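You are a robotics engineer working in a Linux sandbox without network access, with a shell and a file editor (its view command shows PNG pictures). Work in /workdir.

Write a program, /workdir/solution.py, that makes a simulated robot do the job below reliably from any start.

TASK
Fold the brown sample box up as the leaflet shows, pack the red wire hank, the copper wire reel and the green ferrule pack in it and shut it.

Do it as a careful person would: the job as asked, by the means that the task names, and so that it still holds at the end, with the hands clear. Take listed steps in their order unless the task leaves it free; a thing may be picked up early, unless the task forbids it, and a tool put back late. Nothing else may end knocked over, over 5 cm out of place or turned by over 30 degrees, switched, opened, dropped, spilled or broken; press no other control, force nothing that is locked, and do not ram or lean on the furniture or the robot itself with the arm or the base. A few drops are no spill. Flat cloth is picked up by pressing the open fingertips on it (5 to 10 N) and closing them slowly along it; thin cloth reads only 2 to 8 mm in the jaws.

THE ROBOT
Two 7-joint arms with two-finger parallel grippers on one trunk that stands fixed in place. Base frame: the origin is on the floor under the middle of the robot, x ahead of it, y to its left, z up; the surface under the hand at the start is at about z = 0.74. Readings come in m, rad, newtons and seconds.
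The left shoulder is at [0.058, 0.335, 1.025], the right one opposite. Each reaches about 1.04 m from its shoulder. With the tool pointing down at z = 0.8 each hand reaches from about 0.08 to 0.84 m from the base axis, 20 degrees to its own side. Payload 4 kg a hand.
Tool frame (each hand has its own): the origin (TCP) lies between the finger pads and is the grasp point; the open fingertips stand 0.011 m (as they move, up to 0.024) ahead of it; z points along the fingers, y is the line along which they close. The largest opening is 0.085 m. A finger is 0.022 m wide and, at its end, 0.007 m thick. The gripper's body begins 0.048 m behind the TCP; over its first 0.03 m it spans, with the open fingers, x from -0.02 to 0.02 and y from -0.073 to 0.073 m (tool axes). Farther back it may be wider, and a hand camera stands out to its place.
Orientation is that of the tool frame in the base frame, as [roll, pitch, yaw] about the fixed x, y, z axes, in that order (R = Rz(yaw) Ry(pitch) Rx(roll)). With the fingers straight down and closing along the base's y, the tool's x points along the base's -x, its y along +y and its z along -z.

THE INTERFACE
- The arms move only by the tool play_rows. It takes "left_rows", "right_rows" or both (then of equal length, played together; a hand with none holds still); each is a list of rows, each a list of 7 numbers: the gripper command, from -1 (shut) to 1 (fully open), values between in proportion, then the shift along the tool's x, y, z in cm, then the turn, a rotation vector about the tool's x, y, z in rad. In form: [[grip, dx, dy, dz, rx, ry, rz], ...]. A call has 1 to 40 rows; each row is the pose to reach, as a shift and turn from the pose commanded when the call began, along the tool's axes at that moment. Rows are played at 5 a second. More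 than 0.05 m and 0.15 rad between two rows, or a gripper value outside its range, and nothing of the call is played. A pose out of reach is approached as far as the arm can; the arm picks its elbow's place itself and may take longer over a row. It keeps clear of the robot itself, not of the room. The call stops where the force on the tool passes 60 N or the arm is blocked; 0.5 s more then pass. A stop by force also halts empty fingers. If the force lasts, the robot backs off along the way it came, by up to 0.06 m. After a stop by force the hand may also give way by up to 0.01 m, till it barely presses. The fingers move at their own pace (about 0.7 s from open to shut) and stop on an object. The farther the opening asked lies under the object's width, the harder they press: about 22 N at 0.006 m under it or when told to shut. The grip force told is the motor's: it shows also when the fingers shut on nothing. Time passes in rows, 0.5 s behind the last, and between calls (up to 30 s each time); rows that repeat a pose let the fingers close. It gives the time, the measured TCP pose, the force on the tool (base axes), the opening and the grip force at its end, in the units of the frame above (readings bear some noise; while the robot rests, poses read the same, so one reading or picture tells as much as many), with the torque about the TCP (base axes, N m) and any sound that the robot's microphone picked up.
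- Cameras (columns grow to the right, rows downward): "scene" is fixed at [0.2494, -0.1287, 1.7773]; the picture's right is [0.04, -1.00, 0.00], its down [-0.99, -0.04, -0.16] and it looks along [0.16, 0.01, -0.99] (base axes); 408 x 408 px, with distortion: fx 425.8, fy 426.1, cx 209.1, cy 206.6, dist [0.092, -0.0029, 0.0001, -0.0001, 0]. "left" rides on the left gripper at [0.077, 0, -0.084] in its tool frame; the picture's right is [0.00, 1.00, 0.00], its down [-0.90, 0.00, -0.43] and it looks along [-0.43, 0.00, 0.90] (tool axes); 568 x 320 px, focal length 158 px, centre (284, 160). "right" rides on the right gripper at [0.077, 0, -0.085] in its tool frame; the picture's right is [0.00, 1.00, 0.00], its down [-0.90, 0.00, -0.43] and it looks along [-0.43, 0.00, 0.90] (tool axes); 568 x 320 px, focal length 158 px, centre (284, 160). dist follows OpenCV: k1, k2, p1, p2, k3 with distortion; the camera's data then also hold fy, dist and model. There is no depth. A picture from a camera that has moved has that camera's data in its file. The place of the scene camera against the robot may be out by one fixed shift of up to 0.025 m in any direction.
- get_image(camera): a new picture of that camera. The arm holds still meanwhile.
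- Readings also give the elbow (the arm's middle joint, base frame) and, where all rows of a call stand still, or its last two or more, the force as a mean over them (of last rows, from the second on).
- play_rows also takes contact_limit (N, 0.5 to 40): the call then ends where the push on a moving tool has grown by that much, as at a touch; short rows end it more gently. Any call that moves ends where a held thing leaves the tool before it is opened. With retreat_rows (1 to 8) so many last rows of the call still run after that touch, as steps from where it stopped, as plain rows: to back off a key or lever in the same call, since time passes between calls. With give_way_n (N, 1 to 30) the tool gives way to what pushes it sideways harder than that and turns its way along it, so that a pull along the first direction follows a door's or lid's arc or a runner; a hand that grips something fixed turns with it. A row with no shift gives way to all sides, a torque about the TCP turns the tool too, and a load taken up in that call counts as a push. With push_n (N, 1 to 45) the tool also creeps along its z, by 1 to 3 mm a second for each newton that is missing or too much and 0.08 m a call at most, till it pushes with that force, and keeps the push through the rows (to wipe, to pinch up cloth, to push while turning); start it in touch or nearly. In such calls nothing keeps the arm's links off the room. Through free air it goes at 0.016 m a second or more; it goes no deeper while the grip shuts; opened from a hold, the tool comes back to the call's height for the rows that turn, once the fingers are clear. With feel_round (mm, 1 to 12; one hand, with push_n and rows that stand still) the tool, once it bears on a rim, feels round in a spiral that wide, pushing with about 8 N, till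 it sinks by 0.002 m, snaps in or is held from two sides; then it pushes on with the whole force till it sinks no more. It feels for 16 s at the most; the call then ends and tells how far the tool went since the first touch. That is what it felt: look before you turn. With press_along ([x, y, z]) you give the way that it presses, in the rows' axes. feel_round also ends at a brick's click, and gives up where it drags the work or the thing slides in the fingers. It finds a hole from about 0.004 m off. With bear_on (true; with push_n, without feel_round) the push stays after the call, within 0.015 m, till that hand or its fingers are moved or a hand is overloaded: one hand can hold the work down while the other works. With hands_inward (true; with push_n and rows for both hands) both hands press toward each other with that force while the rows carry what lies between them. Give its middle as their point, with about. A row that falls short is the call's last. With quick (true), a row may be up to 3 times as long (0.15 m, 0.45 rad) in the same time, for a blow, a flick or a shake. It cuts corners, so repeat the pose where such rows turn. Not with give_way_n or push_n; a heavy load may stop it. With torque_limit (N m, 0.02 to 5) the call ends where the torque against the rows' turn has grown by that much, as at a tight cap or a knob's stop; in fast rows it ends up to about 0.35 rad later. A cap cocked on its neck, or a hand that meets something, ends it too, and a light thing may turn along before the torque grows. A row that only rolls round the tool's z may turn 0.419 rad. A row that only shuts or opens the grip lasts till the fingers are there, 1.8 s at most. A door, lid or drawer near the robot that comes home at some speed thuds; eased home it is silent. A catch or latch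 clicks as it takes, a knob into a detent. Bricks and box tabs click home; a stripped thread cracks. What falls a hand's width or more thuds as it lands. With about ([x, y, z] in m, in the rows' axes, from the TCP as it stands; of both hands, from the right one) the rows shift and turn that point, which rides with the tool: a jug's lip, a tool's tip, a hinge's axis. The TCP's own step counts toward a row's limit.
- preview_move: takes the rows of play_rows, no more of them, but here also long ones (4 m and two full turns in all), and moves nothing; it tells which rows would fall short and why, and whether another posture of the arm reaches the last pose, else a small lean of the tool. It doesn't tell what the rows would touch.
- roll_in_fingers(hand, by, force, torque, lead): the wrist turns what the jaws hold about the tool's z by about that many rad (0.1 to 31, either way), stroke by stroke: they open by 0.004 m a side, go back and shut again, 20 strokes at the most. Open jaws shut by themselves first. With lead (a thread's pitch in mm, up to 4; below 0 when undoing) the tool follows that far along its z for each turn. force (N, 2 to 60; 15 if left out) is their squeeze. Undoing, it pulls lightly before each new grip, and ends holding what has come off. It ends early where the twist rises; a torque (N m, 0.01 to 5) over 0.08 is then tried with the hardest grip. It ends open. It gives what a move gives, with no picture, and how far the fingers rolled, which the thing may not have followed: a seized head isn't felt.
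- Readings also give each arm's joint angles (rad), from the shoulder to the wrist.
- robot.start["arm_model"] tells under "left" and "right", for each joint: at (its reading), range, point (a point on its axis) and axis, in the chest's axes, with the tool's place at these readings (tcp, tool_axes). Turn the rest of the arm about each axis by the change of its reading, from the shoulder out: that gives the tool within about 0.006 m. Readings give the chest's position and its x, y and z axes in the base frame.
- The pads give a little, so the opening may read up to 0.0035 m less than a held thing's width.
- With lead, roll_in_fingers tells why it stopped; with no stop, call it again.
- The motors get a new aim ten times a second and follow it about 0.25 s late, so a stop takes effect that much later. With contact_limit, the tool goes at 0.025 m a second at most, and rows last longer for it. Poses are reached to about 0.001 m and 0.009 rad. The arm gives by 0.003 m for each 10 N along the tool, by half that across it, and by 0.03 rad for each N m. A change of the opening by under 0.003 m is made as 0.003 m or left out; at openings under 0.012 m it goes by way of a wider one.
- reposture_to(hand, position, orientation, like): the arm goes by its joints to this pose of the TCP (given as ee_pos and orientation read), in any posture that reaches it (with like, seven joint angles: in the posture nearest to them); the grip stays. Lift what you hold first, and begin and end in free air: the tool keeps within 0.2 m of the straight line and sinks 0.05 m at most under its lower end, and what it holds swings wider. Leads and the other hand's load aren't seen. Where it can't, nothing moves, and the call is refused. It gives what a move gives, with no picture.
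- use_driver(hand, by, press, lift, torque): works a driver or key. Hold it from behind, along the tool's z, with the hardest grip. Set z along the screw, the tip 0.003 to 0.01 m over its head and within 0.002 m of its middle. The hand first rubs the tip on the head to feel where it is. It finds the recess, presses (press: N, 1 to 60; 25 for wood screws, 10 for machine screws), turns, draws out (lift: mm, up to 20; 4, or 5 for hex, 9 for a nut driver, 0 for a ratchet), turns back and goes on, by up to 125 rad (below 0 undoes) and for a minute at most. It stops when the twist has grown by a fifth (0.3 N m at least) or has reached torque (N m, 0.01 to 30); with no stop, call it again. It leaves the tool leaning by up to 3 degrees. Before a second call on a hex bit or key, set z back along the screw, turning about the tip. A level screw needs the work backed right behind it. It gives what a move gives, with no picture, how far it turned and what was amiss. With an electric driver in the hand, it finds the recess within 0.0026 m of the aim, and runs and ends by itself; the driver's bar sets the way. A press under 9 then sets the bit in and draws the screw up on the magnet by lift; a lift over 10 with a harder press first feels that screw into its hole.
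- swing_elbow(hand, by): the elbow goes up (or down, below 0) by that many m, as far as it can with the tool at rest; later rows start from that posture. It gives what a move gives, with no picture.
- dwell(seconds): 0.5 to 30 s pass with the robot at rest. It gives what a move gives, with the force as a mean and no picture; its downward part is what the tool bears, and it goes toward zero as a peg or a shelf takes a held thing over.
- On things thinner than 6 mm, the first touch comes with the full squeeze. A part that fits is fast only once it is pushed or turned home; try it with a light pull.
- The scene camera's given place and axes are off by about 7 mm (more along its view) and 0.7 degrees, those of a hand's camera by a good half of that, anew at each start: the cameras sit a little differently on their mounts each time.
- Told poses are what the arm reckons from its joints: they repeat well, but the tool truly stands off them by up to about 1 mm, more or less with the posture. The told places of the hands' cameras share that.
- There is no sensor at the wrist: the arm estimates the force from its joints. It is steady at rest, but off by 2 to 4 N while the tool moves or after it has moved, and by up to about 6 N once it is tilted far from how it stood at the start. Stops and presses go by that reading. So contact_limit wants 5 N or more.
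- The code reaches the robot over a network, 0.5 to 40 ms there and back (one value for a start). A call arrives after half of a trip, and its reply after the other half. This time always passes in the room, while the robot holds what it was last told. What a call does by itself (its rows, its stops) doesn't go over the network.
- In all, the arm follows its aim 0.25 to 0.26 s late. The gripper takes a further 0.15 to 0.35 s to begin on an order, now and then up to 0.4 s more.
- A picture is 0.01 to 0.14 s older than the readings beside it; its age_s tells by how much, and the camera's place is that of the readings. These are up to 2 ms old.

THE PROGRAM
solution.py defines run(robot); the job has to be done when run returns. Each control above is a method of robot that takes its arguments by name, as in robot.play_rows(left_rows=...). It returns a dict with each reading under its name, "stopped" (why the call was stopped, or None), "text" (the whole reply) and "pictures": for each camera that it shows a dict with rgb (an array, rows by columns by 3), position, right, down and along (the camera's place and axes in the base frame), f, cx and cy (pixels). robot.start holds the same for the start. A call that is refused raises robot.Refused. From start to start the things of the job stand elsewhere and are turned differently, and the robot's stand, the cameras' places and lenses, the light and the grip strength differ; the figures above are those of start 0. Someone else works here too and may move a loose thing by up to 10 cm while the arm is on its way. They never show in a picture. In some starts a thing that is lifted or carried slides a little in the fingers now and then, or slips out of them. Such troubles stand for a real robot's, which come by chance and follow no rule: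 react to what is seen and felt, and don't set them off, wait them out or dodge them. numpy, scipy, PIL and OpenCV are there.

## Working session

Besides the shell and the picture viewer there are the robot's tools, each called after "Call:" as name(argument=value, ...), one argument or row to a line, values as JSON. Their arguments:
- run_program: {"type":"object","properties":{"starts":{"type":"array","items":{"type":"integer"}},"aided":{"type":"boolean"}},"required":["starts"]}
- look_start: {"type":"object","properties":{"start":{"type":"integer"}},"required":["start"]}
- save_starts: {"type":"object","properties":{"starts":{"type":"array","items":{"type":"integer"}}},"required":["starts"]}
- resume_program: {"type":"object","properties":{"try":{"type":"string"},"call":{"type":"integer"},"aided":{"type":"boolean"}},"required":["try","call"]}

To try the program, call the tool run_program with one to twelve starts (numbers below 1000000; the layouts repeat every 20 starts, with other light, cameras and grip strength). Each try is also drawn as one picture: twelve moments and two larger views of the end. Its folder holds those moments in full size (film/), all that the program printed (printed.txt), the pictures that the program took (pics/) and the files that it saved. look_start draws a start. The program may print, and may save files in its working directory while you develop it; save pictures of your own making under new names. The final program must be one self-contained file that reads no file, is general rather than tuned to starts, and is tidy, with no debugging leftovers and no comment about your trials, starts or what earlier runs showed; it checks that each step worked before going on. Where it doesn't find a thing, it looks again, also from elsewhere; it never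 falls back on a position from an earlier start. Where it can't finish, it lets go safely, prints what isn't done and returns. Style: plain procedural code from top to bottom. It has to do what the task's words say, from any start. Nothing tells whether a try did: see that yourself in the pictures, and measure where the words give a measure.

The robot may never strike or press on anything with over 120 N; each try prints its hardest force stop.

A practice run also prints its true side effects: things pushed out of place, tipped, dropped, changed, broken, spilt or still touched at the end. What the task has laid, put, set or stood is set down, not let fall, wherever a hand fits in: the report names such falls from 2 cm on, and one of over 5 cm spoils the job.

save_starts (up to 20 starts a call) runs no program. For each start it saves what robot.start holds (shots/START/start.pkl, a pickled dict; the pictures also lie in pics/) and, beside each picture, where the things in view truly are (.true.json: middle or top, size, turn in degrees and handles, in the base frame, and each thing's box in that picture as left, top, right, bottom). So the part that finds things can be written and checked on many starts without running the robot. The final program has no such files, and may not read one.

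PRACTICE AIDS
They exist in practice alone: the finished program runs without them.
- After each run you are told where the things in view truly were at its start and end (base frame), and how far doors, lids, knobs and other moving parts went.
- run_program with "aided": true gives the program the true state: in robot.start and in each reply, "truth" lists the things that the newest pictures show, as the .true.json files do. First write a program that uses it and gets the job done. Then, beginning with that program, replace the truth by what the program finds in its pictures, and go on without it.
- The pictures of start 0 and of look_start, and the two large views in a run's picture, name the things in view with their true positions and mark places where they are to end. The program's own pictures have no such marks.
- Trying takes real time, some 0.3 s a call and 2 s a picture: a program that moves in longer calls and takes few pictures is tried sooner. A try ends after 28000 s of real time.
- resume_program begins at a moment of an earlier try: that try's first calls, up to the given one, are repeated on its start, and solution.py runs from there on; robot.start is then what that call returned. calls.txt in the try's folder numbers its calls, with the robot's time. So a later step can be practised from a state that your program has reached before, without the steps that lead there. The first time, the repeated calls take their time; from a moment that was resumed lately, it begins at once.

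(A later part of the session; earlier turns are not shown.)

```bash
cd /workdir && cat src/a_head.py src/b_move.py
```

```text
"""Fold the sample box, pack the hank, the reel and the ferrule pack in it, and shut it.

Lengths are in mm, angles in degrees and forces in N. The box frame lies on the table under the
middle of the box's floor: u runs across the box, v from the front wall toward the lid, z up.
A pose is (TCP position, tool axes, opening) in the base frame.
"""
import itertools
import re
from types import SimpleNamespace

import cv2
import numpy as np
from scipy import ndimage
from scipy.optimize import least_squares
from scipy.spatial.transform import Rotation

LEFT, RIGHT = "left", "right"
HANDS = (LEFT, RIGHT)
SHOULDER = {LEFT: (58, 335), RIGHT: (58, -335)}
TABLE = 740.0
CARD = 3.0
OPEN = 85.0
CAMERA_OUT = 77.0
TRIES = 5
UP = np.array([0.0, 0.0, 1.0])
FRONT, BACK, FAR = (0, -1), (0, 1), (-1, 0)

HANK, REEL, PACK = "red wire hank", "copper wire reel", "green ferrule pack"
SIZE = {HANK: (103, 39, 18), REEL: (52, 52, 20), PACK: (60, 40, 20)}
RADIUS = {HANK: 54, REEL: 26, PACK: 36}
BERTH = {HANK: (0, 44), REEL: (36, -19), PACK: (-32, -22)}

CELL = 4.0
MAP_X, MAP_Y = np.arange(100, 950, CELL), np.arange(-800, 700, CELL)

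S = SimpleNamespace()


class Trouble(Exception):
    """An attempt went wrong and may be made again."""


class Unfinished(Exception):
    """The job cannot be finished."""


def sin(angle):
    return np.sin(np.radians(angle))


def cos(angle):
    return np.cos(np.radians(angle))


def wrap(angle, middle=0.0, period=360.0):
    return (angle - middle + period / 2) % period - period / 2 + middle


def rotation(vector):
    return cv2.Rodrigues(np.array(vector, float))[0]


def about(axis, angle):
    return rotation(np.radians(angle) * np.array(axis, float))


# ---------------------------------------------------------------- the shape of the box

def mirrored(half):
    return half + [(-u, v) for u, v in half[::-1]]


def blank():
    """The panels of the flat blank: parent, a point on the hinge, outward direction, outline."""
    panels = {
        "floor": (None, (0, 0), BACK, mirrored([(81.5, -88.2), (81.5, 84.9)])),
        "front": ("floor", (0, -88.2), FRONT, mirrored([(83, -141.4), (83, -88.2)])),
        "top": ("front", (0, -141.4), FRONT, mirrored([(79.5, -148.1), (79.5, -141.4)])),
        "inner": ("top", (0, -148.1), FRONT, mirrored(
            [(26, -199.3), (28, -202.5), (58, -202.5), (60, -199.3), (75.5, -199.3), (78, -148.1)])),
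        "back": ("floor", (0, 84.9), BACK, mirrored([(81.5, 84.9), (81.5, 137.8)])),
        "lid": ("back", (0, 137.8), BACK, mirrored([(77, 137.8), (77, 301.1)])),
        "flap": ("lid", (0, 301.1), BACK, mirrored([(72, 301.1), (60, 346.1)])),
    }
    side = [(81.5, -84.9), (134.7, -84.9), (134.7, 81.5), (81.5, 81.5)]
    ear = [(84.2, 0), (133.2, 0), (133.2, 39.8), (123.2, 59.8), (84.2, 59.8)]
    wing = [(77, 143.5), (86, 146), (95, 151.5), (104, 160.5), (113, 174), (122, 192), (122, 276), (77, 293.5)]
    for s in (1, -1):
        panels["side", s] = ("floor", (s * 81.5, 0), (s, 0), [(s * u, v) for u, v in side])
        panels["wing", s] = ("lid", (s * 77, 0), (s, 0), [(s * u, v) for u, v in wing])
        for e, end in ((-1, -84.9), (1, 81.5)):
            panels["ear", s, e] = (("side", s), (0, end), (0, e), [(s * u, end + e * v) for u, v in ear])
    return panels


PANELS = blank()
OUTER_HINGES = {("side", 1), ("side", -1), ("wing", 1), ("wing", -1), "back"}


def corner_points():
    """Panel numbers and flat places of the corners of both faces of all panels."""
    rows = [(i, *corner, z) for i, panel in enumerate(PANELS.values()) for z in (0, CARD) for corner in panel[3]]
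    rows = np.array(rows, float)
    return rows[:, 0].astype(int), rows[:, 1:]


def rim_points(spacing=5):
    """Panel numbers, flat places and directions of points along the edges of all panels."""
    rows = []
    for i, (_, _, _, outline) in enumerate(PANELS.values()):
        for a, b in zip(np.array(outline), np.roll(outline, -1, axis=0)):
            length = np.linalg.norm(b - a)
            count = int(length / spacing)
            for k, z in itertools.product(range(count), (0, CARD)):
                rows.append((i, *(a + (b - a) * (k + 0.5) / count), z, *((b - a) / length), 0))
    rows = np.array(rows)
    return rows[:, 0].astype(int), rows[:, 1:4], rows[:, 4:]


CORNERS, RIM = corner_points(), rim_points()


def folded(box, panel, points):
    """Where points of the flat blank are in the base frame, at the box's place and hinge angles."""
    placed = {None: (about(UP, box["yaw"]), np.array([box["x"], box["y"], TABLE]))}
    for name, (parent, point, out, _) in PANELS.items():
        axes, shift = placed[parent]
        bend = about((out[1], -out[0], 0), box.get(name, 0))
        hinge = np.array([*point, CARD / 2])
        placed[name] = (axes @ bend, shift + axes @ (hinge - bend @ hinge))
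    axes = np.array([placed[name][0] for name in PANELS])[panel]
    shift = np.array([placed[name][1] for name in PANELS])[panel]
    return np.einsum("nij,nj->ni", axes, points) + shift


def silhouette(box, to_pixels, shape):
    """A mask of the box under a mapping from the base frame to (column, row)."""
    mask = np.zeros(shape, np.uint8)
    pixels = np.round(to_pixels(folded(box, *CORNERS)).clip(-9000, 9000)).astype("i4")
    for i in range(len(PANELS)):
        cv2.fillConvexPoly(mask, cv2.convexHull(pixels[CORNERS[0] == i]), 1)
    return mask


def raised(hinge):
    return S.box.get(hinge, 0) > 15


def box_axes():
    return about(UP, S.box["yaw"])


def from_box(point):
    return box_axes() @ np.array(point, float) + [S.box["x"], S.box["y"], TABLE]


def to_box(point):
    return (np.array(point, float) - [S.box["x"], S.box["y"], TABLE]) @ box_axes()


# ---------------------------------------------------------------- moving the hands

DOWNWARD = np.diag([1.0, -1.0, -1.0])
MIDDLE_YAW = {LEFT: -30.0, RIGHT: 30.0}


def tip_length(opening):
    """How far the fingertips stand ahead of the TCP."""
    return np.sqrt(57.5 ** 2 - (opening / 2 - 5.7) ** 2) - 33


def tool(toward, lean, camera):
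    """Axes of a downward tool that leans toward one level direction and has its camera toward another."""
    yaw = np.degrees(np.arctan2(camera[1], camera[0]))
    return about((-toward[1], toward[0], 0), lean) @ about(UP, yaw) @ DOWNWARD


def over_table(x, y, height, yaw, opening):
    """The pose of an upright tool with its fingertips at a height over the table."""
    return np.array([x, y, TABLE + height + tip_length(opening)]), about(UP, yaw) @ DOWNWARD, opening


def at(point, axes, opening=0.0):
    """The pose with the middle of the fingertips at a point of the box frame."""
    axes = box_axes() @ axes
    return from_box(point) - axes[:, 2] * tip_length(opening), axes, opening


def finger_at(point, axes, opening, finger):
    """The pose with the inner edge of one fingertip (+1: the one at the tool's +y) at a point."""
    return at(np.array(point, float) - finger * axes[:, 1] * opening / 2, axes, opening)


def shifted(hand, by):
    position, axes, opening = S.aim[hand]
    return position + box_axes() @ np.array(by, float), axes, opening


def gripping(hand, opening):
    return (*S.aim[hand][:2], opening)


def width(hand):
    return 1000 * S.reply[hand + "_gripper_width"]


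def measured(hand):
    axes = Rotation.from_euler("xyz", S.reply[hand + "_orientation"]).as_matrix()
    return 1000 * np.array(S.reply[hand + "_ee_pos"]), axes, width(hand)


def tip_of(pose):
    return to_box(pose[0] + pose[1][:, 2] * tip_length(pose[2]))


def tip(hand):
    return tip_of(measured(hand))


def force(hand):
    return np.array(S.reply[hand + "_contact_force"]) @ box_axes()


def call(control, **arguments):
    try:
        S.reply = getattr(S.robot, control)(**arguments)
    except S.robot.Refused as refusal:
        raise Trouble(f"{control} was refused: {refusal}")
    for line in S.reply["text"].splitlines():
        if line.startswith("heard"):
            S.clicks += line.count("click")


def wait(seconds):
    call("dwell", seconds=seconds)


def adopt_pose(hand):
    S.aim[hand] = (*measured(hand)[:2], S.aim[hand][2])


def lean_and_yaw(hand, axes):
    """The tool's lean as a rotation vector, and its yaw within the wrist's range."""
    pivot = np.cross(-UP, axes[:, 2])
    size = np.linalg.norm(pivot)
    lean = pivot * np.arctan2(size, -axes[2, 2]) / max(size, 1e-12)
    x = rotation(-lean) @ axes[:, 0]
    return lean, wrap(np.degrees(np.arctan2(x[1], x[0])), MIDDLE_YAW[hand])


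def between(hand, a, b, t):
    (lean_a, yaw_a), (lean_b, yaw_b) = lean_and_yaw(hand, a[1]), lean_and_yaw(hand, b[1])
    axes = rotation(lean_a + (lean_b - lean_a) * t) @ about(UP, yaw_a + (yaw_b - yaw_a) * t) @ DOWNWARD
    return a[0] + (b[0] - a[0]) * t, axes, a[2] + (b[2] - a[2]) * t


def turn_size(hand, a, b):
    """An upper bound, in rad, of the turn from one pose to another."""
    (lean_a, yaw_a), (lean_b, yaw_b) = lean_and_yaw(hand, a[1]), lean_and_yaw(hand, b[1])
    lean, yaw = np.linalg.norm(lean_b - lean_a), abs(np.radians(yaw_b - yaw_a))
    return np.hypot(lean, yaw) + 0.3 * min(lean, yaw)


def row(start, pose):
    shift = (pose[0] - start[0]) @ start[1] / 10
    turn = Rotation.from_matrix(start[1].T @ pose[1]).as_rotvec()
    return [float(value) for value in (np.clip(2 * pose[2] / OPEN - 1, -1, 1), *shift, *turn)]


def subdivide(paths, step):
    """Cut the hands' paths into equally many short pieces."""
    count = max(len(path) for path in paths.values())
    paths = {hand: [S.aim[hand]] + path + path[-1:] * (count - len(path)) for hand, path in paths.items()}
    pieces = {hand: [] for hand in paths}
    for i in range(count):
        parts = 1
        for hand, path in paths.items():
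            distance = np.linalg.norm(path[i + 1][0] - path[i][0])
            parts = max(parts, int(np.ceil(max(distance / step, turn_size(hand, path[i], path[i + 1]) / 0.14))))
        for hand, path in paths.items():
            pieces[hand] += [between(hand, path[i], path[i + 1], (k + 1) / parts) for k in range(parts)]
    return pieces


def move_both(paths, step=40, touch=None, roughly=False):
    """Take the hands through their poses together, at most step mm a row.

    With touch, the move ends where the push grows by that much, and True is returned. With
    roughly, a pose may be out of reach. It goes on where card has only slid out from between open
    fingers. Any other stop raises Trouble.
    """
    pieces = subdivide({hand: path if isinstance(path, list) else [path] for hand, path in paths.items()}, step)
    options = {"contact_limit": touch} if touch else {}
    while all(pieces.values()):
        count = 40
        for hand, poses in pieces.items():
            turns = np.cumsum([turn_size(hand, a, b) for a, b in zip([S.aim[hand]] + poses, poses)])
            count = min(count, max(1, int((turns < 2.6).sum())))
        rows = {hand + "_rows": [row(S.aim[hand], pose) for pose in poses[:count]] for hand, poses in pieces.items()}
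        call("play_rows", **rows, **options)
        unhanded = re.search(r"row (\d+) \((\w+) hand\): the held thing left", S.reply["stopped"] or "")
        if unhanded and S.aim[unhanded[2]][2] > 0:
            rest = {hand: pieces[hand][int(unhanded[1]) - 1:] if hand in pieces else S.aim[hand] for hand in HANDS}
            for hand in HANDS:
                adopt_pose(hand)
            return move_both(rest, step, touch, roughly)
        for hand, poses in pieces.items():
            S.aim[hand], pieces[hand] = poses[count - 1], poses[count:]
        if S.reply["stopped"]:
            for hand in HANDS:
                adopt_pose(hand)
            if touch and "as was asked" in S.reply["text"]:
                return True
            raise Trouble(S.reply["stopped"])
        for hand in pieces:
            if f"{hand} hand out of reach" in S.reply["text"]:
                miss = np.linalg.norm(measured(hand)[0] - S.aim[hand][0])
                if miss > 2:
                    adopt_pose(hand)
                if miss > 6 and not roughly:
                    raise Trouble(f"the {hand} hand cannot reach")
    return False


def move(hand, path, **options):
    return move_both({hand: path}, **options)


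def approach(paths):
    """Move slowly through what should be free air."""
    if move_both(paths, step=10, touch=15):
        raise Trouble("something is in the way of the fingers")


def press(hand, place, axes, push, height=CARD):
    """Set the shut fingers on a surface of that height and bear on it."""
    approach({hand: at((*place, height + 12), axes)})
    unloaded = force(hand)
    lowest_corner = abs(axes[2, 0]) * 11 + abs(axes[2, 1]) * 6.5
    move(hand, at((*place, height + lowest_corner - 1), axes), step=6)
    for share in (0.45, 0.8, 1, 1):
        missing = share * push * UP - (force(hand) - unloaded)
        move(hand, [shifted(hand, -0.5 * missing)] * 2)


def lift(hand, by):
    """Take the load off a hand and raise it."""
    position, axes, _ = measured(hand)
    move(hand, [(position + UP * z, axes, S.aim[hand][2]) for z in (3, by)])
    if np.linalg.norm(measured(hand)[0] - S.aim[hand][0]) > 2.5:
        adopt_pose(hand)


def rise(height):
    """Raise both hands straight up until their fingertips are at least that high."""
    paths = {hand: shifted(hand, UP * max(0, height - tip_of(S.aim[hand])[2])) for hand in HANDS}
    if min(tip_of(S.aim[hand])[2] for hand in HANDS) < height - 5:
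        move_both(paths, roughly=True)


def take_posture():
    """Bring both arms into a posture with the elbows up and the cameras ahead."""
    for hand, y in ((LEFT, 0.2), (RIGHT, -0.27)):
        call("reposture_to", hand=hand, position=[0.42, y, 1.03], orientation=[np.pi, 0, 0],
             like=[0.35, 0.25, 0, 1.7, 0, 1.2, -0.35])
        adopt_pose(hand)


def back_off():
    """Set down or let go of what the hands hold, and draw them back along their fingers."""
    for hand in HANDS:
        try:
            move(hand, [S.aim[hand]] * 3, roughly=True)
            if S.aim[hand][2] == 0 and width(hand) > 10:
                move(hand, shifted(hand, UP * (2 - tip(hand)[2])), step=5, touch=6)
            if S.aim[hand][2] == 0 and width(hand) > 1.5:
                move(hand, [gripping(hand, min(OPEN, width(hand) + 14))] * 3)
            position, axes, opening = S.aim[hand]
            move(hand, (position - 60 * axes[:, 2], axes, opening), step=10, roughly=True)
            adopt_pose(hand)
        except Trouble as trouble:
            print(f"While drawing back: {trouble}")


def attempt(action, *arguments):
    """Do something; if it goes wrong, say so and draw back. Tell whether it went through."""
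    try:
        action(*arguments)
        return True
    except Trouble as trouble:
        print(f"Trying again: {trouble}")
        back_off()
        return False
```

```bash
cd /workdir && cat src/c_see.py
```

```text
# ---------------------------------------------------------------- pictures

def take_picture(hand):
    """A hand's picture, with measures of how far each pixel is card (warm) or table (blue)."""
    call("get_image", camera=hand)
    picture = dict(S.reply["pictures"][hand], hand=hand)
    red, _, blue = np.moveaxis(picture["rgb"].astype("f4"), 2, 0)
    picture["contrast"] = red - blue
    picture["warmth"] = (red - blue) / (red + blue + 20)
    picture["card"] = np.clip(picture["warmth"] / 0.15, -1, 1)
    return picture


def pictures_from(poses):
    move_both(poses, roughly=True)
    for hand in poses:
        if np.linalg.norm(measured(hand)[0] - S.aim[hand][0]) > 2.5:
            adopt_pose(hand)
    return [take_picture(hand) for hand in poses]


def camera(picture):
    """The place and axes of a picture's camera, corrected for how it sits on its mount."""
    axes = np.array([picture["right"], picture["down"], picture["along"]]).T
    mount = S.mount[picture["hand"]]
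    return 1000 * np.array(picture["position"]) + axes @ mount[:3], axes @ rotation(np.radians(mount[3:]))


def project(picture, points):
    eye, axes = camera(picture)
    seen = (points - eye) @ axes
    return seen[..., :2] / np.maximum(seen[..., 2:], 10) * picture["f"] + [picture["cx"] - 0.5, picture["cy"] - 0.5]


def sample(image, pixels):
    pixels = pixels.astype("f4")
    return cv2.remap(image, pixels[..., 0], pixels[..., 1], cv2.INTER_LINEAR, borderValue=0)


def from_above(picture, image, height=0.0, xs=MAP_X, ys=MAP_Y):
    """An image as a map of a level plane, with rows along x and columns along y."""
    x, y = np.meshgrid(xs, ys, indexing="ij")
    return sample(image, project(picture, np.dstack([x, y, np.full_like(x, TABLE + height)])))


def to_cells(points):
    return (points[..., 1::-1] - [MAP_Y[0], MAP_X[0]]) / CELL


def table_behind(picture, points):
    """Where the lines of sight through points meet the plane of the table."""
    eye = camera(picture)[0]
    return eye + (points - eye) * (TABLE - eye[2]) / np.minimum(points[:, 2:] - eye[2], -10)


def disc(radius):
    size = 2 * int(round(radius)) + 1
    return cv2.getStructuringElement(cv2.MORPH_ELLIPSE, (size, size))


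def in_room(places):
    """Which of a grid of places lie on the free part of the table."""
    return sample(S.room.astype("f4"), to_cells(places)) > 0


def distance_from(x, y):
    return np.hypot(MAP_X[:, None] - x, MAP_Y[None, :] - y)


# ---------------------------------------------------------------- finding the box

def search_box(pictures, yaws, within):
    """Find the box coarsely, by laying its silhouette over maps of the pictures."""
    maps = [from_above(picture, picture["card"]) for picture in pictures]
    allowed = distance_from(S.box["x"], S.box["y"]) <= within
    found = []
    for yaw in yaws:
        box, score = dict(S.box, yaw=yaw), 0
        for picture, seen in zip(pictures, maps):
            def to_pattern(points):
                return (table_behind(picture, points)[:, 1::-1] - [box["y"], box["x"]]) / CELL + 110

            inside = silhouette(box, to_pattern, (221, 221))
            ring = cv2.dilate(inside, disc(25 / CELL)) - inside
            pattern = inside / inside.sum() - ring / ring.sum()
            score = score + cv2.filter2D(seen, -1, pattern, borderType=cv2.BORDER_CONSTANT)
        i, j = np.unravel_index(np.argmax(np.where(allowed, score, -np.inf)), score.shape)
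        found.append((score[i, j], MAP_X[i], MAP_Y[j], yaw))
    S.box.update(zip(("x", "y", "yaw"), max(found)[1:]))


def search_angles(pictures, choices, expected_box):
    """Take the hinge angles, out of the choices, at which the box covers most card and least table."""
    expected = np.array([expected_box.get(hinge, 0) for hinge in choices], float)

    def score(angles):
        box = {**S.box, **dict(zip(choices, angles))}
        covered = sum(p["card"][silhouette(box, lambda points: project(p, points), p["card"].shape) > 0].sum()
                      for p in pictures)
        return covered - np.abs(angles - expected).sum()

    S.box.update(zip(choices, max([expected, *itertools.product(*choices.values())], key=score)))


def match_outline(picture, reach):
    """Pair points of the box's outline with edges between card and table, up to reach pixels away."""
    panel, points, along = RIM
    pixels = project(picture, folded(S.box, panel, points))
    tangent = project(picture, folded(S.box, panel, points + along)) - pixels
    length = np.linalg.norm(tangent, axis=1)
    normal = tangent[:, ::-1] * [1, -1] / (length[:, None] + 1e-9)
    rows, columns = picture["card"].shape
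    mask = 255 * silhouette(S.box, lambda p: 3 * project(picture, p) + 1, (3 * rows, 3 * columns))

    def covered(offset):
        return sample(mask, 3 * (pixels + normal * offset)[None] + 1)[0] > 127

    ahead, behind = covered(0.6), covered(-0.6)
    normal[ahead] *= -1
    keep = (ahead != behind) & ~covered(3) & (length > 0.1)
    keep &= (pixels > 3).all(axis=1) & (pixels < [columns - 4, rows - 4]).all(axis=1)
    if not keep.any():
        return None
    panel, points, pixels, normal = panel[keep], points[keep], pixels[keep], normal[keep]
    offsets = np.arange(-reach - 2, reach + 2.1, 0.5)
    lines = pixels[:, None] + normal[:, None] * offsets[:, None]
    warmth, contrast = sample(picture["warmth"], lines), sample(picture["contrast"], lines)
    edge = (contrast[:, 4:-5] > 0) & (contrast[:, 5:-4] <= 0) & (warmth[:, :-9] > 0.1) & (warmth[:, 9:] < -0.25)
    hit = edge.any(axis=1)
    i, j = np.arange(len(hit)), np.argmin(np.where(edge, np.abs(offsets[4:-5]), 99), axis=1) + 4
    offset = offsets[j] + 0.5 * contrast[i, j] / np.maximum(contrast[i, j] - contrast[i, j + 1], 1e-6)
    on_table = in_room(table_behind(picture, folded(S.box, panel, points))[None])[0]
    missed = ~hit & ((warmth < -0.25).all(axis=1) | ((warmth > 0.15).all(axis=1) & on_table))
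    return SimpleNamespace(picture=picture, panel=panel[hit], points=points[hit], normal=normal[hit],
                           pixels=(pixels + normal * offset[:, None])[hit], missed=missed.sum())


def fit_box(pictures, reaches, hinges=(), calibrate=False):
    """Fit the box's place, with some hinges or the cameras' mounts, to its outline. Tell the share that fits."""
    keys = ["x", "y", "yaw"] + [name for name in PANELS if name in S.box and name in hinges]
    start = np.array([S.box[key] for key in keys], float)
    values = np.r_[start, S.mount[LEFT], S.mount[RIGHT], S.edge_bias] if calibrate else start

    def misfit(values, matches):
        S.box.update(zip(keys, values))
        if calibrate:
            S.mount, S.edge_bias = {LEFT: values[-13:-7], RIGHT: values[-7:-1]}, values[-1]
        errors = [((project(m.picture, folded(S.box, m.panel, m.points)) - m.pixels) * m.normal).sum(axis=1)
                  for m in matches]
        pull = np.r_[np.full(3, 0.01), np.full(len(keys) - 3, 0.1)] * (values[:len(keys)] - start)
        return np.r_[np.concatenate(errors) - S.edge_bias, pull, 0.05 * values[len(keys):]]

    for reach in reaches:
        matches = [m for m in (match_outline(picture, reach) for picture in pictures) if m]
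        hits = sum(len(m.panel) for m in matches)
        if hits < 40:
            return 0.0
        values = least_squares(misfit, values, args=(matches,), loss="soft_l1", f_scale=max(0.4, reach / 6),
                               max_nfev=12).x
        close = (np.abs(misfit(values, matches)[:hits]) < 1.2).sum()
    return close / (hits + sum(m.missed for m in matches))


def look_at_box(hinges=()):
    """Look at the box from both ends and bring its place and its hinge angles up to date.

    hinges: groups of hinges that may have changed, each with the angles to try.
    """
    height = 290 if raised("back") else 190
    rise(height - 60)
    expected = dict(S.box)
    for higher, aside in ((0, 0), (70, 0), (40, -60), (40, 60)):
        S.box = dict(expected)
        pictures = pictures_from({LEFT: at((aside, -100, height + higher), tool(FRONT, 0, FRONT), OPEN),
                                  RIGHT: at((aside, 200, height + higher), tool(BACK, 0, BACK), OPEN)})
        for searches in (0, 2):
            S.box = dict(expected)
            for _ in range(searches):
                search_box(pictures, expected["yaw"] + np.arange(-45, 46, 3), within=180)
            for reaches in ((10, 6, 3), (6, 3, 2)):
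                for choices in hinges:
                    search_angles(pictures, choices, expected)
                share = fit_box(pictures, reaches, OUTER_HINGES.union(*hinges))
            if share > 0.8:
                note_things(pictures)
                return pictures
    S.box = expected
    raise Trouble("the box is not to be made out")


# ---------------------------------------------------------------- finding the table and the things

def overview():
    """Pictures of the whole working part of the table."""
    rise(230)
    pictures = []
    for x, lean in ((480, 0), (450, 24)):
        axes = tool(FAR, lean, (1, 0))
        pictures += pictures_from({hand: (np.array([x, y, TABLE + 320]), axes, OPEN)
                                   for hand, y in ((LEFT, 170), (RIGHT, -250))})
    return pictures


def footprint(box):
    return silhouette(box, to_cells, (len(MAP_X), len(MAP_Y)))


def map_table(pictures):
    """Map the table's top, and on it the room that is bare or holds only the things of the job."""
    blue = sum(from_above(p, (p["warmth"] < -0.25).astype("f4")) for p in pictures)
    other = sum(from_above(p, ((p["warmth"] > -0.25) & (p["rgb"].max(axis=2) > 90)).astype("f4")) for p in pictures)
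    bare = cv2.morphologyEx((blue > other).astype("u1"), cv2.MORPH_CLOSE, disc(1))
    labels, _ = ndimage.label(cv2.morphologyEx(bare, cv2.MORPH_OPEN, disc(24 / CELL)))
    large = np.flatnonzero(np.bincount(labels.ravel())[1:] * CELL ** 2 > 200 ** 2) + 1
    if not len(large):
        raise Trouble("the table is not to be made out")
    top = np.zeros_like(bare)
    cv2.fillConvexPoly(top, cv2.convexHull(cv2.findNonZero(np.isin(labels, large).astype("u1"))), 1)
    taken = (top & ~bare & ~cv2.dilate(footprint(S.box), disc(12 / CELL)) & 1).astype("u1")
    labels, _ = ndimage.label(cv2.morphologyEx(taken, cv2.MORPH_OPEN, disc(2)))
    large = np.flatnonzero(np.bincount(labels.ravel())[1:] * CELL ** 2 > 130 ** 2) + 1
    S.room = (top > 0) & ~np.isin(labels, large)


def find_block(name, rgb, usable, grain):
    """The middle, as (row, column), and the direction of the hank or the pack on a map."""
    red, green, blue = np.moveaxis(rgb, 2, 0)
    if name == HANK:
        colour = (red - np.maximum(green, blue)) / (red + green + 20) > 0.28
    else:
        colour = (green - np.maximum(red, blue)) / (green + np.maximum(red, blue) + 20) > 0.06
    colour = cv2.morphologyEx((colour & usable).astype("u1"), cv2.MORPH_OPEN, disc(2 / grain))
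    labels, count = ndimage.label(cv2.dilate(colour, disc((22 if name == HANK else 8) / grain)))
    if not count:
        return None
    largest = np.argmax(np.bincount(labels[colour > 0]))
    cells = np.argwhere((labels == largest) & (colour > 0))
    middle, sides, yaw = cv2.minAreaRect(cells.astype("f4"))
    length, breadth = SIZE[name][:2]
    if not (0.85 * length < grain * max(sides) < length + 28 and 15 < grain * min(sides) < breadth + 28):
        return None
    return middle, yaw if sides[0] > sides[1] else yaw + 90


def find_reel(rgb, usable, grain):
    """The middle of the reel's pale round top on a map."""
    pale = np.minimum(rgb[..., 0], rgb[..., 1])

    def around(radius, angle):
        shift = np.array([[1, 0, radius * cos(angle) / grain], [0, 1, radius * sin(angle) / grain]])
        return cv2.warpAffine(pale, shift, pale.shape[::-1])

    rim, beyond = (np.array([around(radius, angle) for angle in range(0, 360, 30)]) for radius in (22, 31))
    score = np.where(usable & (rim.min(axis=0) > 110), np.sort(rim - beyond, axis=0)[1], 0)
    if score.max() < 30:
        return None
    labels, _ = ndimage.label(score > 0.6 * score.max())
    return ndimage.center_of_mass(score, labels, labels.flat[np.argmax(score)]), 0.0


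def find_thing(name, picture, near=None):
    """A thing's (x, y, yaw) from one picture, or None. With near, it is sought finely about that place."""
    if near is None:
        grain, xs, ys = 2.0, np.arange(MAP_X[0], MAP_X[-1], 2.0), np.arange(MAP_Y[0], MAP_Y[-1], 2.0)
    else:
        grain, xs, ys = 1.0, near[0] + np.arange(-170.0, 170), near[1] + np.arange(-170.0, 170)
    height = SIZE[name][2] * (1 if name == REEL else 0.6)
    rgb = from_above(picture, picture["rgb"].astype("f4"), height, xs, ys)
    usable = in_room(np.dstack(np.meshgrid(xs, ys, indexing="ij")))
    found = find_reel(rgb, usable, grain) if name == REEL else find_block(name, rgb, usable, grain)
    return found and (xs[0] + grain * found[0][0], ys[0] + grain * found[0][1], found[1])


def note_things(pictures):
    """Note where the pictures show the things, trusting the steepest view most. Tell which were seen."""
    seen = set()
    for name in SIZE:
        views = []
        for picture in pictures:
            place = find_thing(name, picture)
            if place:
                eye = camera(picture)[0]
                views.append((np.hypot(*(eye[:2] - place[:2])) / (eye[2] - TABLE), place))
        if views and min(views)[0] < 1.3:
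            S.things[name] = min(views)[1]
            seen.add(name)
    return seen


def survey():
    """Find the blank, calibrate both hand cameras on it, and map the table."""
    S.box, S.things = {"x": 450.0, "y": 0.0, "yaw": 180.0}, {}
    S.mount, S.edge_bias = {hand: np.zeros(6) for hand in HANDS}, 0.0
    wide = overview()
    search_box(wide, np.arange(0, 360, 4), within=600)
    map_table(wide)
    if fit_box(wide, (16, 10, 6)) == 0:
        raise Trouble("the blank is not to be seen")
    x, y, _ = from_box((0, 60, 0))
    near = []
    for yaw in (90, -90):
        near += pictures_from({hand: over_table(np.clip(x, 400, 540), y + side * 160, 190, side * yaw, OPEN)
                               for hand, side in ((LEFT, 1), (RIGHT, -1))})
    if fit_box(wide + near, (16, 10, 6, 3, 2, 2), calibrate=True) < 0.8:
        raise Trouble("the pictures of the blank do not agree")
    map_table(wide + near)
    note_things(wide + near)


def seek_thing(name):
    """Search the table for a thing, from several places."""
    if name in note_things(overview()):
        return
    for x, y in ((400, 330), (620, 330), (620, 60), (380, 60)):
        poses = {LEFT: over_table(x, y, 290, 0, OPEN), RIGHT: over_table(x, y - 500, 290, 0, OPEN)}
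        if name in note_things(pictures_from(poses)):
            return
    raise Trouble(f"the {name} is not to be seen")
```

```bash
cd /workdir && cat src/d_carry.py src/f_run.py
```

```text
# ---------------------------------------------------------------- carrying the things

def hand_for(*places):
    """The hand that reaches all these places most easily; the left one where it can."""
    def strain(hand):
        distances = [np.hypot(*np.subtract(place[:2], SHOULDER[hand])) for place in places]
        return max(270 - min(distances), max(distances) - 740, 0)

    return min(HANDS, key=strain)


def clear_height():
    """The height at which fingertips, or a thing held between them, pass over the box's walls."""
    return 72 if raised(("side", 1)) else 34


def make_way_for(hand):
    """Send the other hand up and to its own side."""
    other, side = (RIGHT, -1) if hand == LEFT else (LEFT, 1)
    rise(290 if raised("back") else 150)
    move(other, over_table(400, side * 420, 290, 0, OPEN), roughly=True)


def obstacles(name):
    """Points on the edges of the box and of the other things, with their heights over the table."""
    points = [folded(S.box, *RIM[:2]) - TABLE * UP]
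    ring = np.array([(cos(angle), sin(angle), 0) for angle in range(0, 360, 6)])
    for other, (x, y, yaw) in S.things.items():
        if other != name:
            outline = ring if other == REEL else ring / np.abs(ring).max(axis=1, keepdims=True)
            points.append((outline * SIZE[other] / 2) @ about(UP, -yaw) + (x, y, SIZE[other][2]))
    points = np.vstack(points)
    return points[points[:, 2] > 10]


def finger_room(points, x, y, yaw, opening):
    """How far upright fingers, with their tips at height zero, stay from these points."""
    along, across, height = ((points - (x, y, 0)) @ about(UP, yaw)).T
    room = np.maximum(np.abs(along) - np.interp(height, (20, 56), (11, 18)),
                      np.abs(across) - opening / 2 - np.minimum(6 + 0.5 * height, 29))
    return room[height > 0].min(initial=99)


def best_grasp(name, hand, place, points):
    """The room round the fingers, up to 6 mm, and the yaw and opening that give it."""
    x, y, yaw = place
    yaws = sorted(range(-75, 91, 15), key=abs) if name == REEL else [yaw]
    grasps = itertools.product((SIZE[name][1] + 20, SIZE[name][1] + 11), wrap(np.array(yaws), MIDDLE_YAW[hand], 180))
    return max(((min(finger_room(points, x, y, yaw, opening), 6), yaw, opening) for opening, yaw in grasps),
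               key=lambda grasp: grasp[0])


def free_place(name, hand, points):
    """The nearest place, in a straight way from a thing, where the fingers fit round it; or None."""
    *start, yaw = S.things[name]

    def gap(place):
        return np.hypot(*(points[:, :2] - place).T).min()

    for distance, angle in itertools.product(range(10, 91, 10), range(0, 360, 15)):
        way = np.linspace(start, np.add(start, (distance * cos(angle), distance * sin(angle))), 8)
        passable = min(map(gap, way)) > min(gap(start) - 1, RADIUS[name])
        on_table = distance_from(*way[-1])[~S.room].min() > RADIUS[name]
        if passable and on_table and best_grasp(name, hand, (*way[-1], yaw), points)[0] == 6:
            return tuple(way[-1])
    return None


def drag(name, hand, points, x, y):
    """Draw a thing to a place under the shut fingertips."""
    *start, turned = S.things[name]
    above = points - SIZE[name][2] * UP
    yaw = max(MIDDLE_YAW[hand] + np.array(sorted(range(-75, 91, 15), key=abs)),
              key=lambda yaw: min(finger_room(above, *start, yaw, 0), finger_room(above, x, y, yaw, 0), 8))
    move(hand, [over_table(*start, height, yaw, 0) for height in (115, clear_height())])
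    if not move(hand, over_table(*start, 10, yaw, 0), step=5, touch=7):
        raise Trouble(f"the {name} is not under the fingers")
    height = tip(hand)[2] - 2
    move(hand, [over_table(*place, height, yaw, 0) for place in (start, start, (x, y))], step=6)
    S.things[name] = (x, y, turned)
    lift(hand, 100)


def close_look(name, hand):
    """Note a thing's place from a picture taken straight above it."""
    for _ in range(4):
        x, y, yaw = S.things[name]
        yaw = 0 if name == REEL else wrap(yaw, MIDDLE_YAW[hand], 180)
        pose = over_table(x - CAMERA_OUT * cos(yaw), y - CAMERA_OUT * sin(yaw), 115, yaw, OPEN)
        place = find_thing(name, pictures_from({hand: pose})[0], near=(x, y))
        if place is None:
            del S.things[name]
            raise Trouble(f"the {name} is not where it was")
        S.things[name] = place
        if np.hypot(place[0] - x, place[1] - y) < 20:
            return
    raise Trouble(f"the place of the {name} stays unclear")


def pick_up(name, hand, yaw, opening):
    """Grip a thing, and tell the height of what it lies on."""
    (x, y, _), breadth = S.things[name], SIZE[name][1]
    floor = CARD if np.abs(to_box((x, y, 0))[:2]).max() < 82 else 0
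    move(hand, [over_table(x, y, height, yaw, opening) for height in (100, clear_height())])
    if move(hand, over_table(x, y, floor + 4, yaw, opening), step=5, touch=9) and tip(hand)[2] > floor + 9:
        raise Trouble(f"a finger came down on something beside the {name}")
    position, axes, _ = over_table(x, y, floor + 3, yaw, breadth)
    move(hand, [(position, axes, 0)] * 4)
    del S.things[name]
    if not 12 < width(hand) < breadth + 8:
        raise Trouble(f"the {name} is not in the fingers")
    return floor


def carry(name, x, y, yaw=None):
    """Pick a thing up and set it down at a place; without a yaw it stays turned as it is.

    A thing that leaves no room for the fingers is only drawn free.
    """
    if name not in S.things:
        seek_thing(name)
    hand = hand_for(S.things[name], (x, y))
    make_way_for(hand)
    close_look(name, hand)
    points = obstacles(name)
    room, *grasp = best_grasp(name, hand, S.things[name], points)
    if room < 0:
        drag(name, hand, points, *(free_place(name, hand, points) or (x, y)))
        return
    floor = pick_up(name, hand, *grasp)
    start, axes, held = measured(hand)
    old_yaw = lean_and_yaw(hand, axes)[1]
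    yaw = old_yaw if yaw is None else wrap(yaw, MIDDLE_YAW[hand], 180)

    def holding(place, height, turned):
        return (*over_table(*place, 3 + height, turned, held)[:2], 0)

    def go(path, **options):
        move(hand, path, **options)
        if width(hand) < held - 8:
            raise Trouble(f"the {name} slipped out of the fingers")

    route = np.linspace(start[:2], (x, y), 21)
    by_box = [ndimage.map_coordinates(distance_to(footprint(S.box)), to_cells(place)[::-1, None], order=1)[0]
              < RADIUS[name] + 25 for place in route]
    heights = np.where(ndimage.binary_dilation(by_box), clear_height(), 34)
    go([holding(start[:2], floor + 8, old_yaw), holding(start[:2], heights[0], old_yaw)], step=12)
    go([holding(place, height, turned) for place, height, turned
        in zip(route, heights, np.linspace(old_yaw, yaw, len(route)))], step=20)
    go(holding((x, y), -4, yaw), step=4, touch=7)
    position, axes, _ = measured(hand)
    S.things[name] = (x, y, yaw)
    move(hand, [(position, axes, held + 11)] * 4)
    move(hand, [(position + UP * z, axes, held + 11) for z in (30, 110)], step=15)


# ---------------------------------------------------------------- a place to work

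def distance_to(mask):
    return ndimage.distance_transform_edt(mask == 0) * CELL


def choose_workplace():
    """A place for the blank, lid to the right, that both hands reach and that has room on either side."""
    def place(x):
        return {"x": x, "y": -65 + 1.5 * max(0, 430 - x), "yaw": 180.0}

    def merit(x):
        strip = S.room[:, (MAP_Y > place(x)["y"] - 320) & (MAP_Y < place(x)["y"] + 160)]
        blocked = MAP_X[~strip.all(axis=1)] - x
        spare = min(np.min(-blocked[blocked <= 0], initial=300) - 150, np.min(blocked[blocked > 0], initial=300) - 165)
        return min(spare, 20) - 0.1 * abs(x - 430)

    S.workplace = place(max(np.arange(360.0, 580, 4), key=merit))


def way_to_workplace():
    """The box's places on its way to the workplace."""
    turn = wrap(S.workplace["yaw"] - S.box["yaw"])
    way = np.array([S.workplace["x"] - S.box["x"], S.workplace["y"] - S.box["y"], turn])
    count = int(max(np.hypot(*way[:2]) / 10, abs(turn) / 3)) + 1
    start = np.array([S.box["x"], S.box["y"], S.box["yaw"]])
    return [dict(zip(("x", "y", "yaw"), start + way * t)) for t in np.linspace(0, 1, count + 1)]


def off_workplace():
    off = np.hypot(S.workplace["x"] - S.box["x"], S.workplace["y"] - S.box["y"])
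    return off > 20 or abs(wrap(S.workplace["yaw"] - S.box["yaw"])) > 6


def clear_way():
    """Set aside any thing that lies where the box will be slid or folded."""
    way = way_to_workplace()
    before_front = [dict(place, y=place["y"] + 25) for place in (way[0], way[-1])]
    gap = distance_to(sum(footprint(place) for place in way + before_front))
    for name in SIZE:
        if name not in S.things:
            continue
        x, y, _ = S.things[name]
        if gap.flat[np.argmin(distance_from(x, y))] > RADIUS[name] + 25:
            continue
        spare = np.minimum(gap - 45, distance_to(~S.room) - 25)
        for other, place in S.things.items():
            if other != name:
                spare = np.minimum(spare, distance_from(*place[:2]) - RADIUS[other] - 30)
        reach = distance_from(*SHOULDER[LEFT])
        spare = np.minimum(spare - RADIUS[name], np.minimum(reach - 300, 690 - reach))
        i, j = np.unravel_index(np.argmax(50 * np.minimum(spare, 0) - distance_from(x, y)), spare.shape)
        carry(name, MAP_X[i], MAP_Y[j])
        return True
    return False


def slide_box():
    """Slide the box toward the workplace under one fingertip of each hand."""
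    turn = wrap(S.workplace["yaw"] - S.box["yaw"])
    way = way_to_workplace()
    way = way[:int(len(way) * 45 / max(abs(turn), 45)) + 1]
    line = about(UP, wrap(S.workplace["yaw"] - way[-1]["yaw"]))[:2, 1]
    spots = {LEFT: -(45 if raised("front") else 110) * line, RIGHT: 102 * line}
    axes = {LEFT: tool(-line, 10, -line), RIGHT: tool(line, 10, line)}

    def poses(heights):
        return {hand: at((*spots[hand], height), axes[hand]) for hand, height in zip(HANDS, heights)}

    move_both(poses((clear_height() + 20,) * 2))
    approach(poses((12, 12)))
    unloaded, depths = np.array([force(hand)[2] for hand in HANDS]), np.ones(2)
    for _ in range(3):
        move_both({hand: [pose] * 2 for hand, pose in poses(depths).items()}, step=6)
        depths -= 0.4 * (12 - ([force(hand)[2] for hand in HANDS] - unloaded))
    paths = {hand: [] for hand in HANDS}
    for place in way[1:]:
        S.box.update(place)
        for hand, pose in poses(depths).items():
            paths[hand].append(pose)
    move_both(paths)
    move_both(poses((10, 10)), step=6)


def prepare():
    """Do one thing that is needed before folding can go on. Tell whether there was any."""
    if raised("back"):
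        return False
    if clear_way():
        return True
    if off_workplace():
        slide_box()
        return True
    return False


# ---------------------------------------------------------------- the job

def achieve(goal, action, hinges, done, most=TRIES):
    """Act and look, until the box shows that the goal is reached."""
    tries = 0
    for _ in range(most + 12):
        try:
            if not prepare():
                tries += 1
                action()
        except Trouble as trouble:
            print(f"Trying again: {trouble}")
            back_off()
        if not any(attempt(look_at_box, hinges if tries else ()) for _ in range(2)):
            break
        if tries and done():
            return
        if tries == most:
            break
    raise Unfinished(goal)


def stands(hinge, least, most):
    return least <= S.box.get(hinge, 0) <= most


def get_bearings():
    if not any(attempt(take_posture) and attempt(survey) for _ in range(TRIES)):
        raise Unfinished("finding the blank")
    for name in SIZE:
        if name not in S.things:
            attempt(seek_thing, name)
    choose_workplace()


def fold_sides():
    for s in (1, -1):
        hinges = [{("side", s): range(0, 130, 5)}] + [{("ear", s, e): range(-50, 11, 10)} for e in (1, -1)]
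        achieve("raising the side walls", lambda: fold_side(s), hinges, lambda: stands(("side", s), 80, 105))


def fold_ears():
    for e, s in itertools.product((1, -1), repeat=2):
        hinges = [{("ear", s, e): range(-50, 100, 10)}]
        achieve("turning the ears in", lambda: fold_ear(s, e), hinges, lambda: stands(("ear", s, e), 70, 120))


def fold_front_wall():
    hinges = [{"front": range(0, 91, 10), "top": (3, 30, 55, 86), "inner": (0, 20, 40, 65, 93)}]
    achieve("locking the front wall", fold_front, hinges, lambda: stands("front", 82, 98) and S.clicks >= 2)


def fold_back_wall():
    hinges = [{"back": range(0, 70, 5), "lid": (0, 20), "flap": range(0, 61, 20)}]
    achieve("raising the back wall", fold_back, hinges, lambda: stands("back", 27, 95))


def fold_lid():
    for s in (1, -1):
        achieve("creasing the lid's wings", lambda: fold_wing(s), [{("wing", s): range(0, 130, 5)}],
                lambda: stands(("wing", s), 86, 125))
    achieve("creasing the lid's flap", fold_flap, [{"flap": range(0, 120, 5)}], lambda: stands("flap", 50, 110))


def pack_things():
    achieve("packing the three things", pack_next, [], lambda: attempt(look_inside) and all(map(packed, SIZE)), most=12)


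def shut_box():
    hinges = [{"back": range(30, 91, 10), "lid": range(0, 101, 10), "flap": (60, 88)}]
    achieve("shutting the lid", shut_lid, hinges, lambda: stands("back", 80, 98) and abs(lid_ajar()) < 6)


def run(robot):
    S.robot, S.reply, S.clicks = robot, robot.start, 0
    S.box = {"x": 0.0, "y": 0.0, "yaw": 0.0}
    S.aim = {hand: (*measured(hand)[:2], OPEN) for hand in HANDS}
    try:
        get_bearings()
        fold_sides()
        fold_ears()
        fold_front_wall()
        fold_back_wall()
        fold_lid()
        pack_things()
        shut_box()
        print("The box is folded, packed and shut.")
    except Unfinished as goal:
        print(f"Not done: {goal}, and the steps after it.")
        attempt(rise, 200)
```

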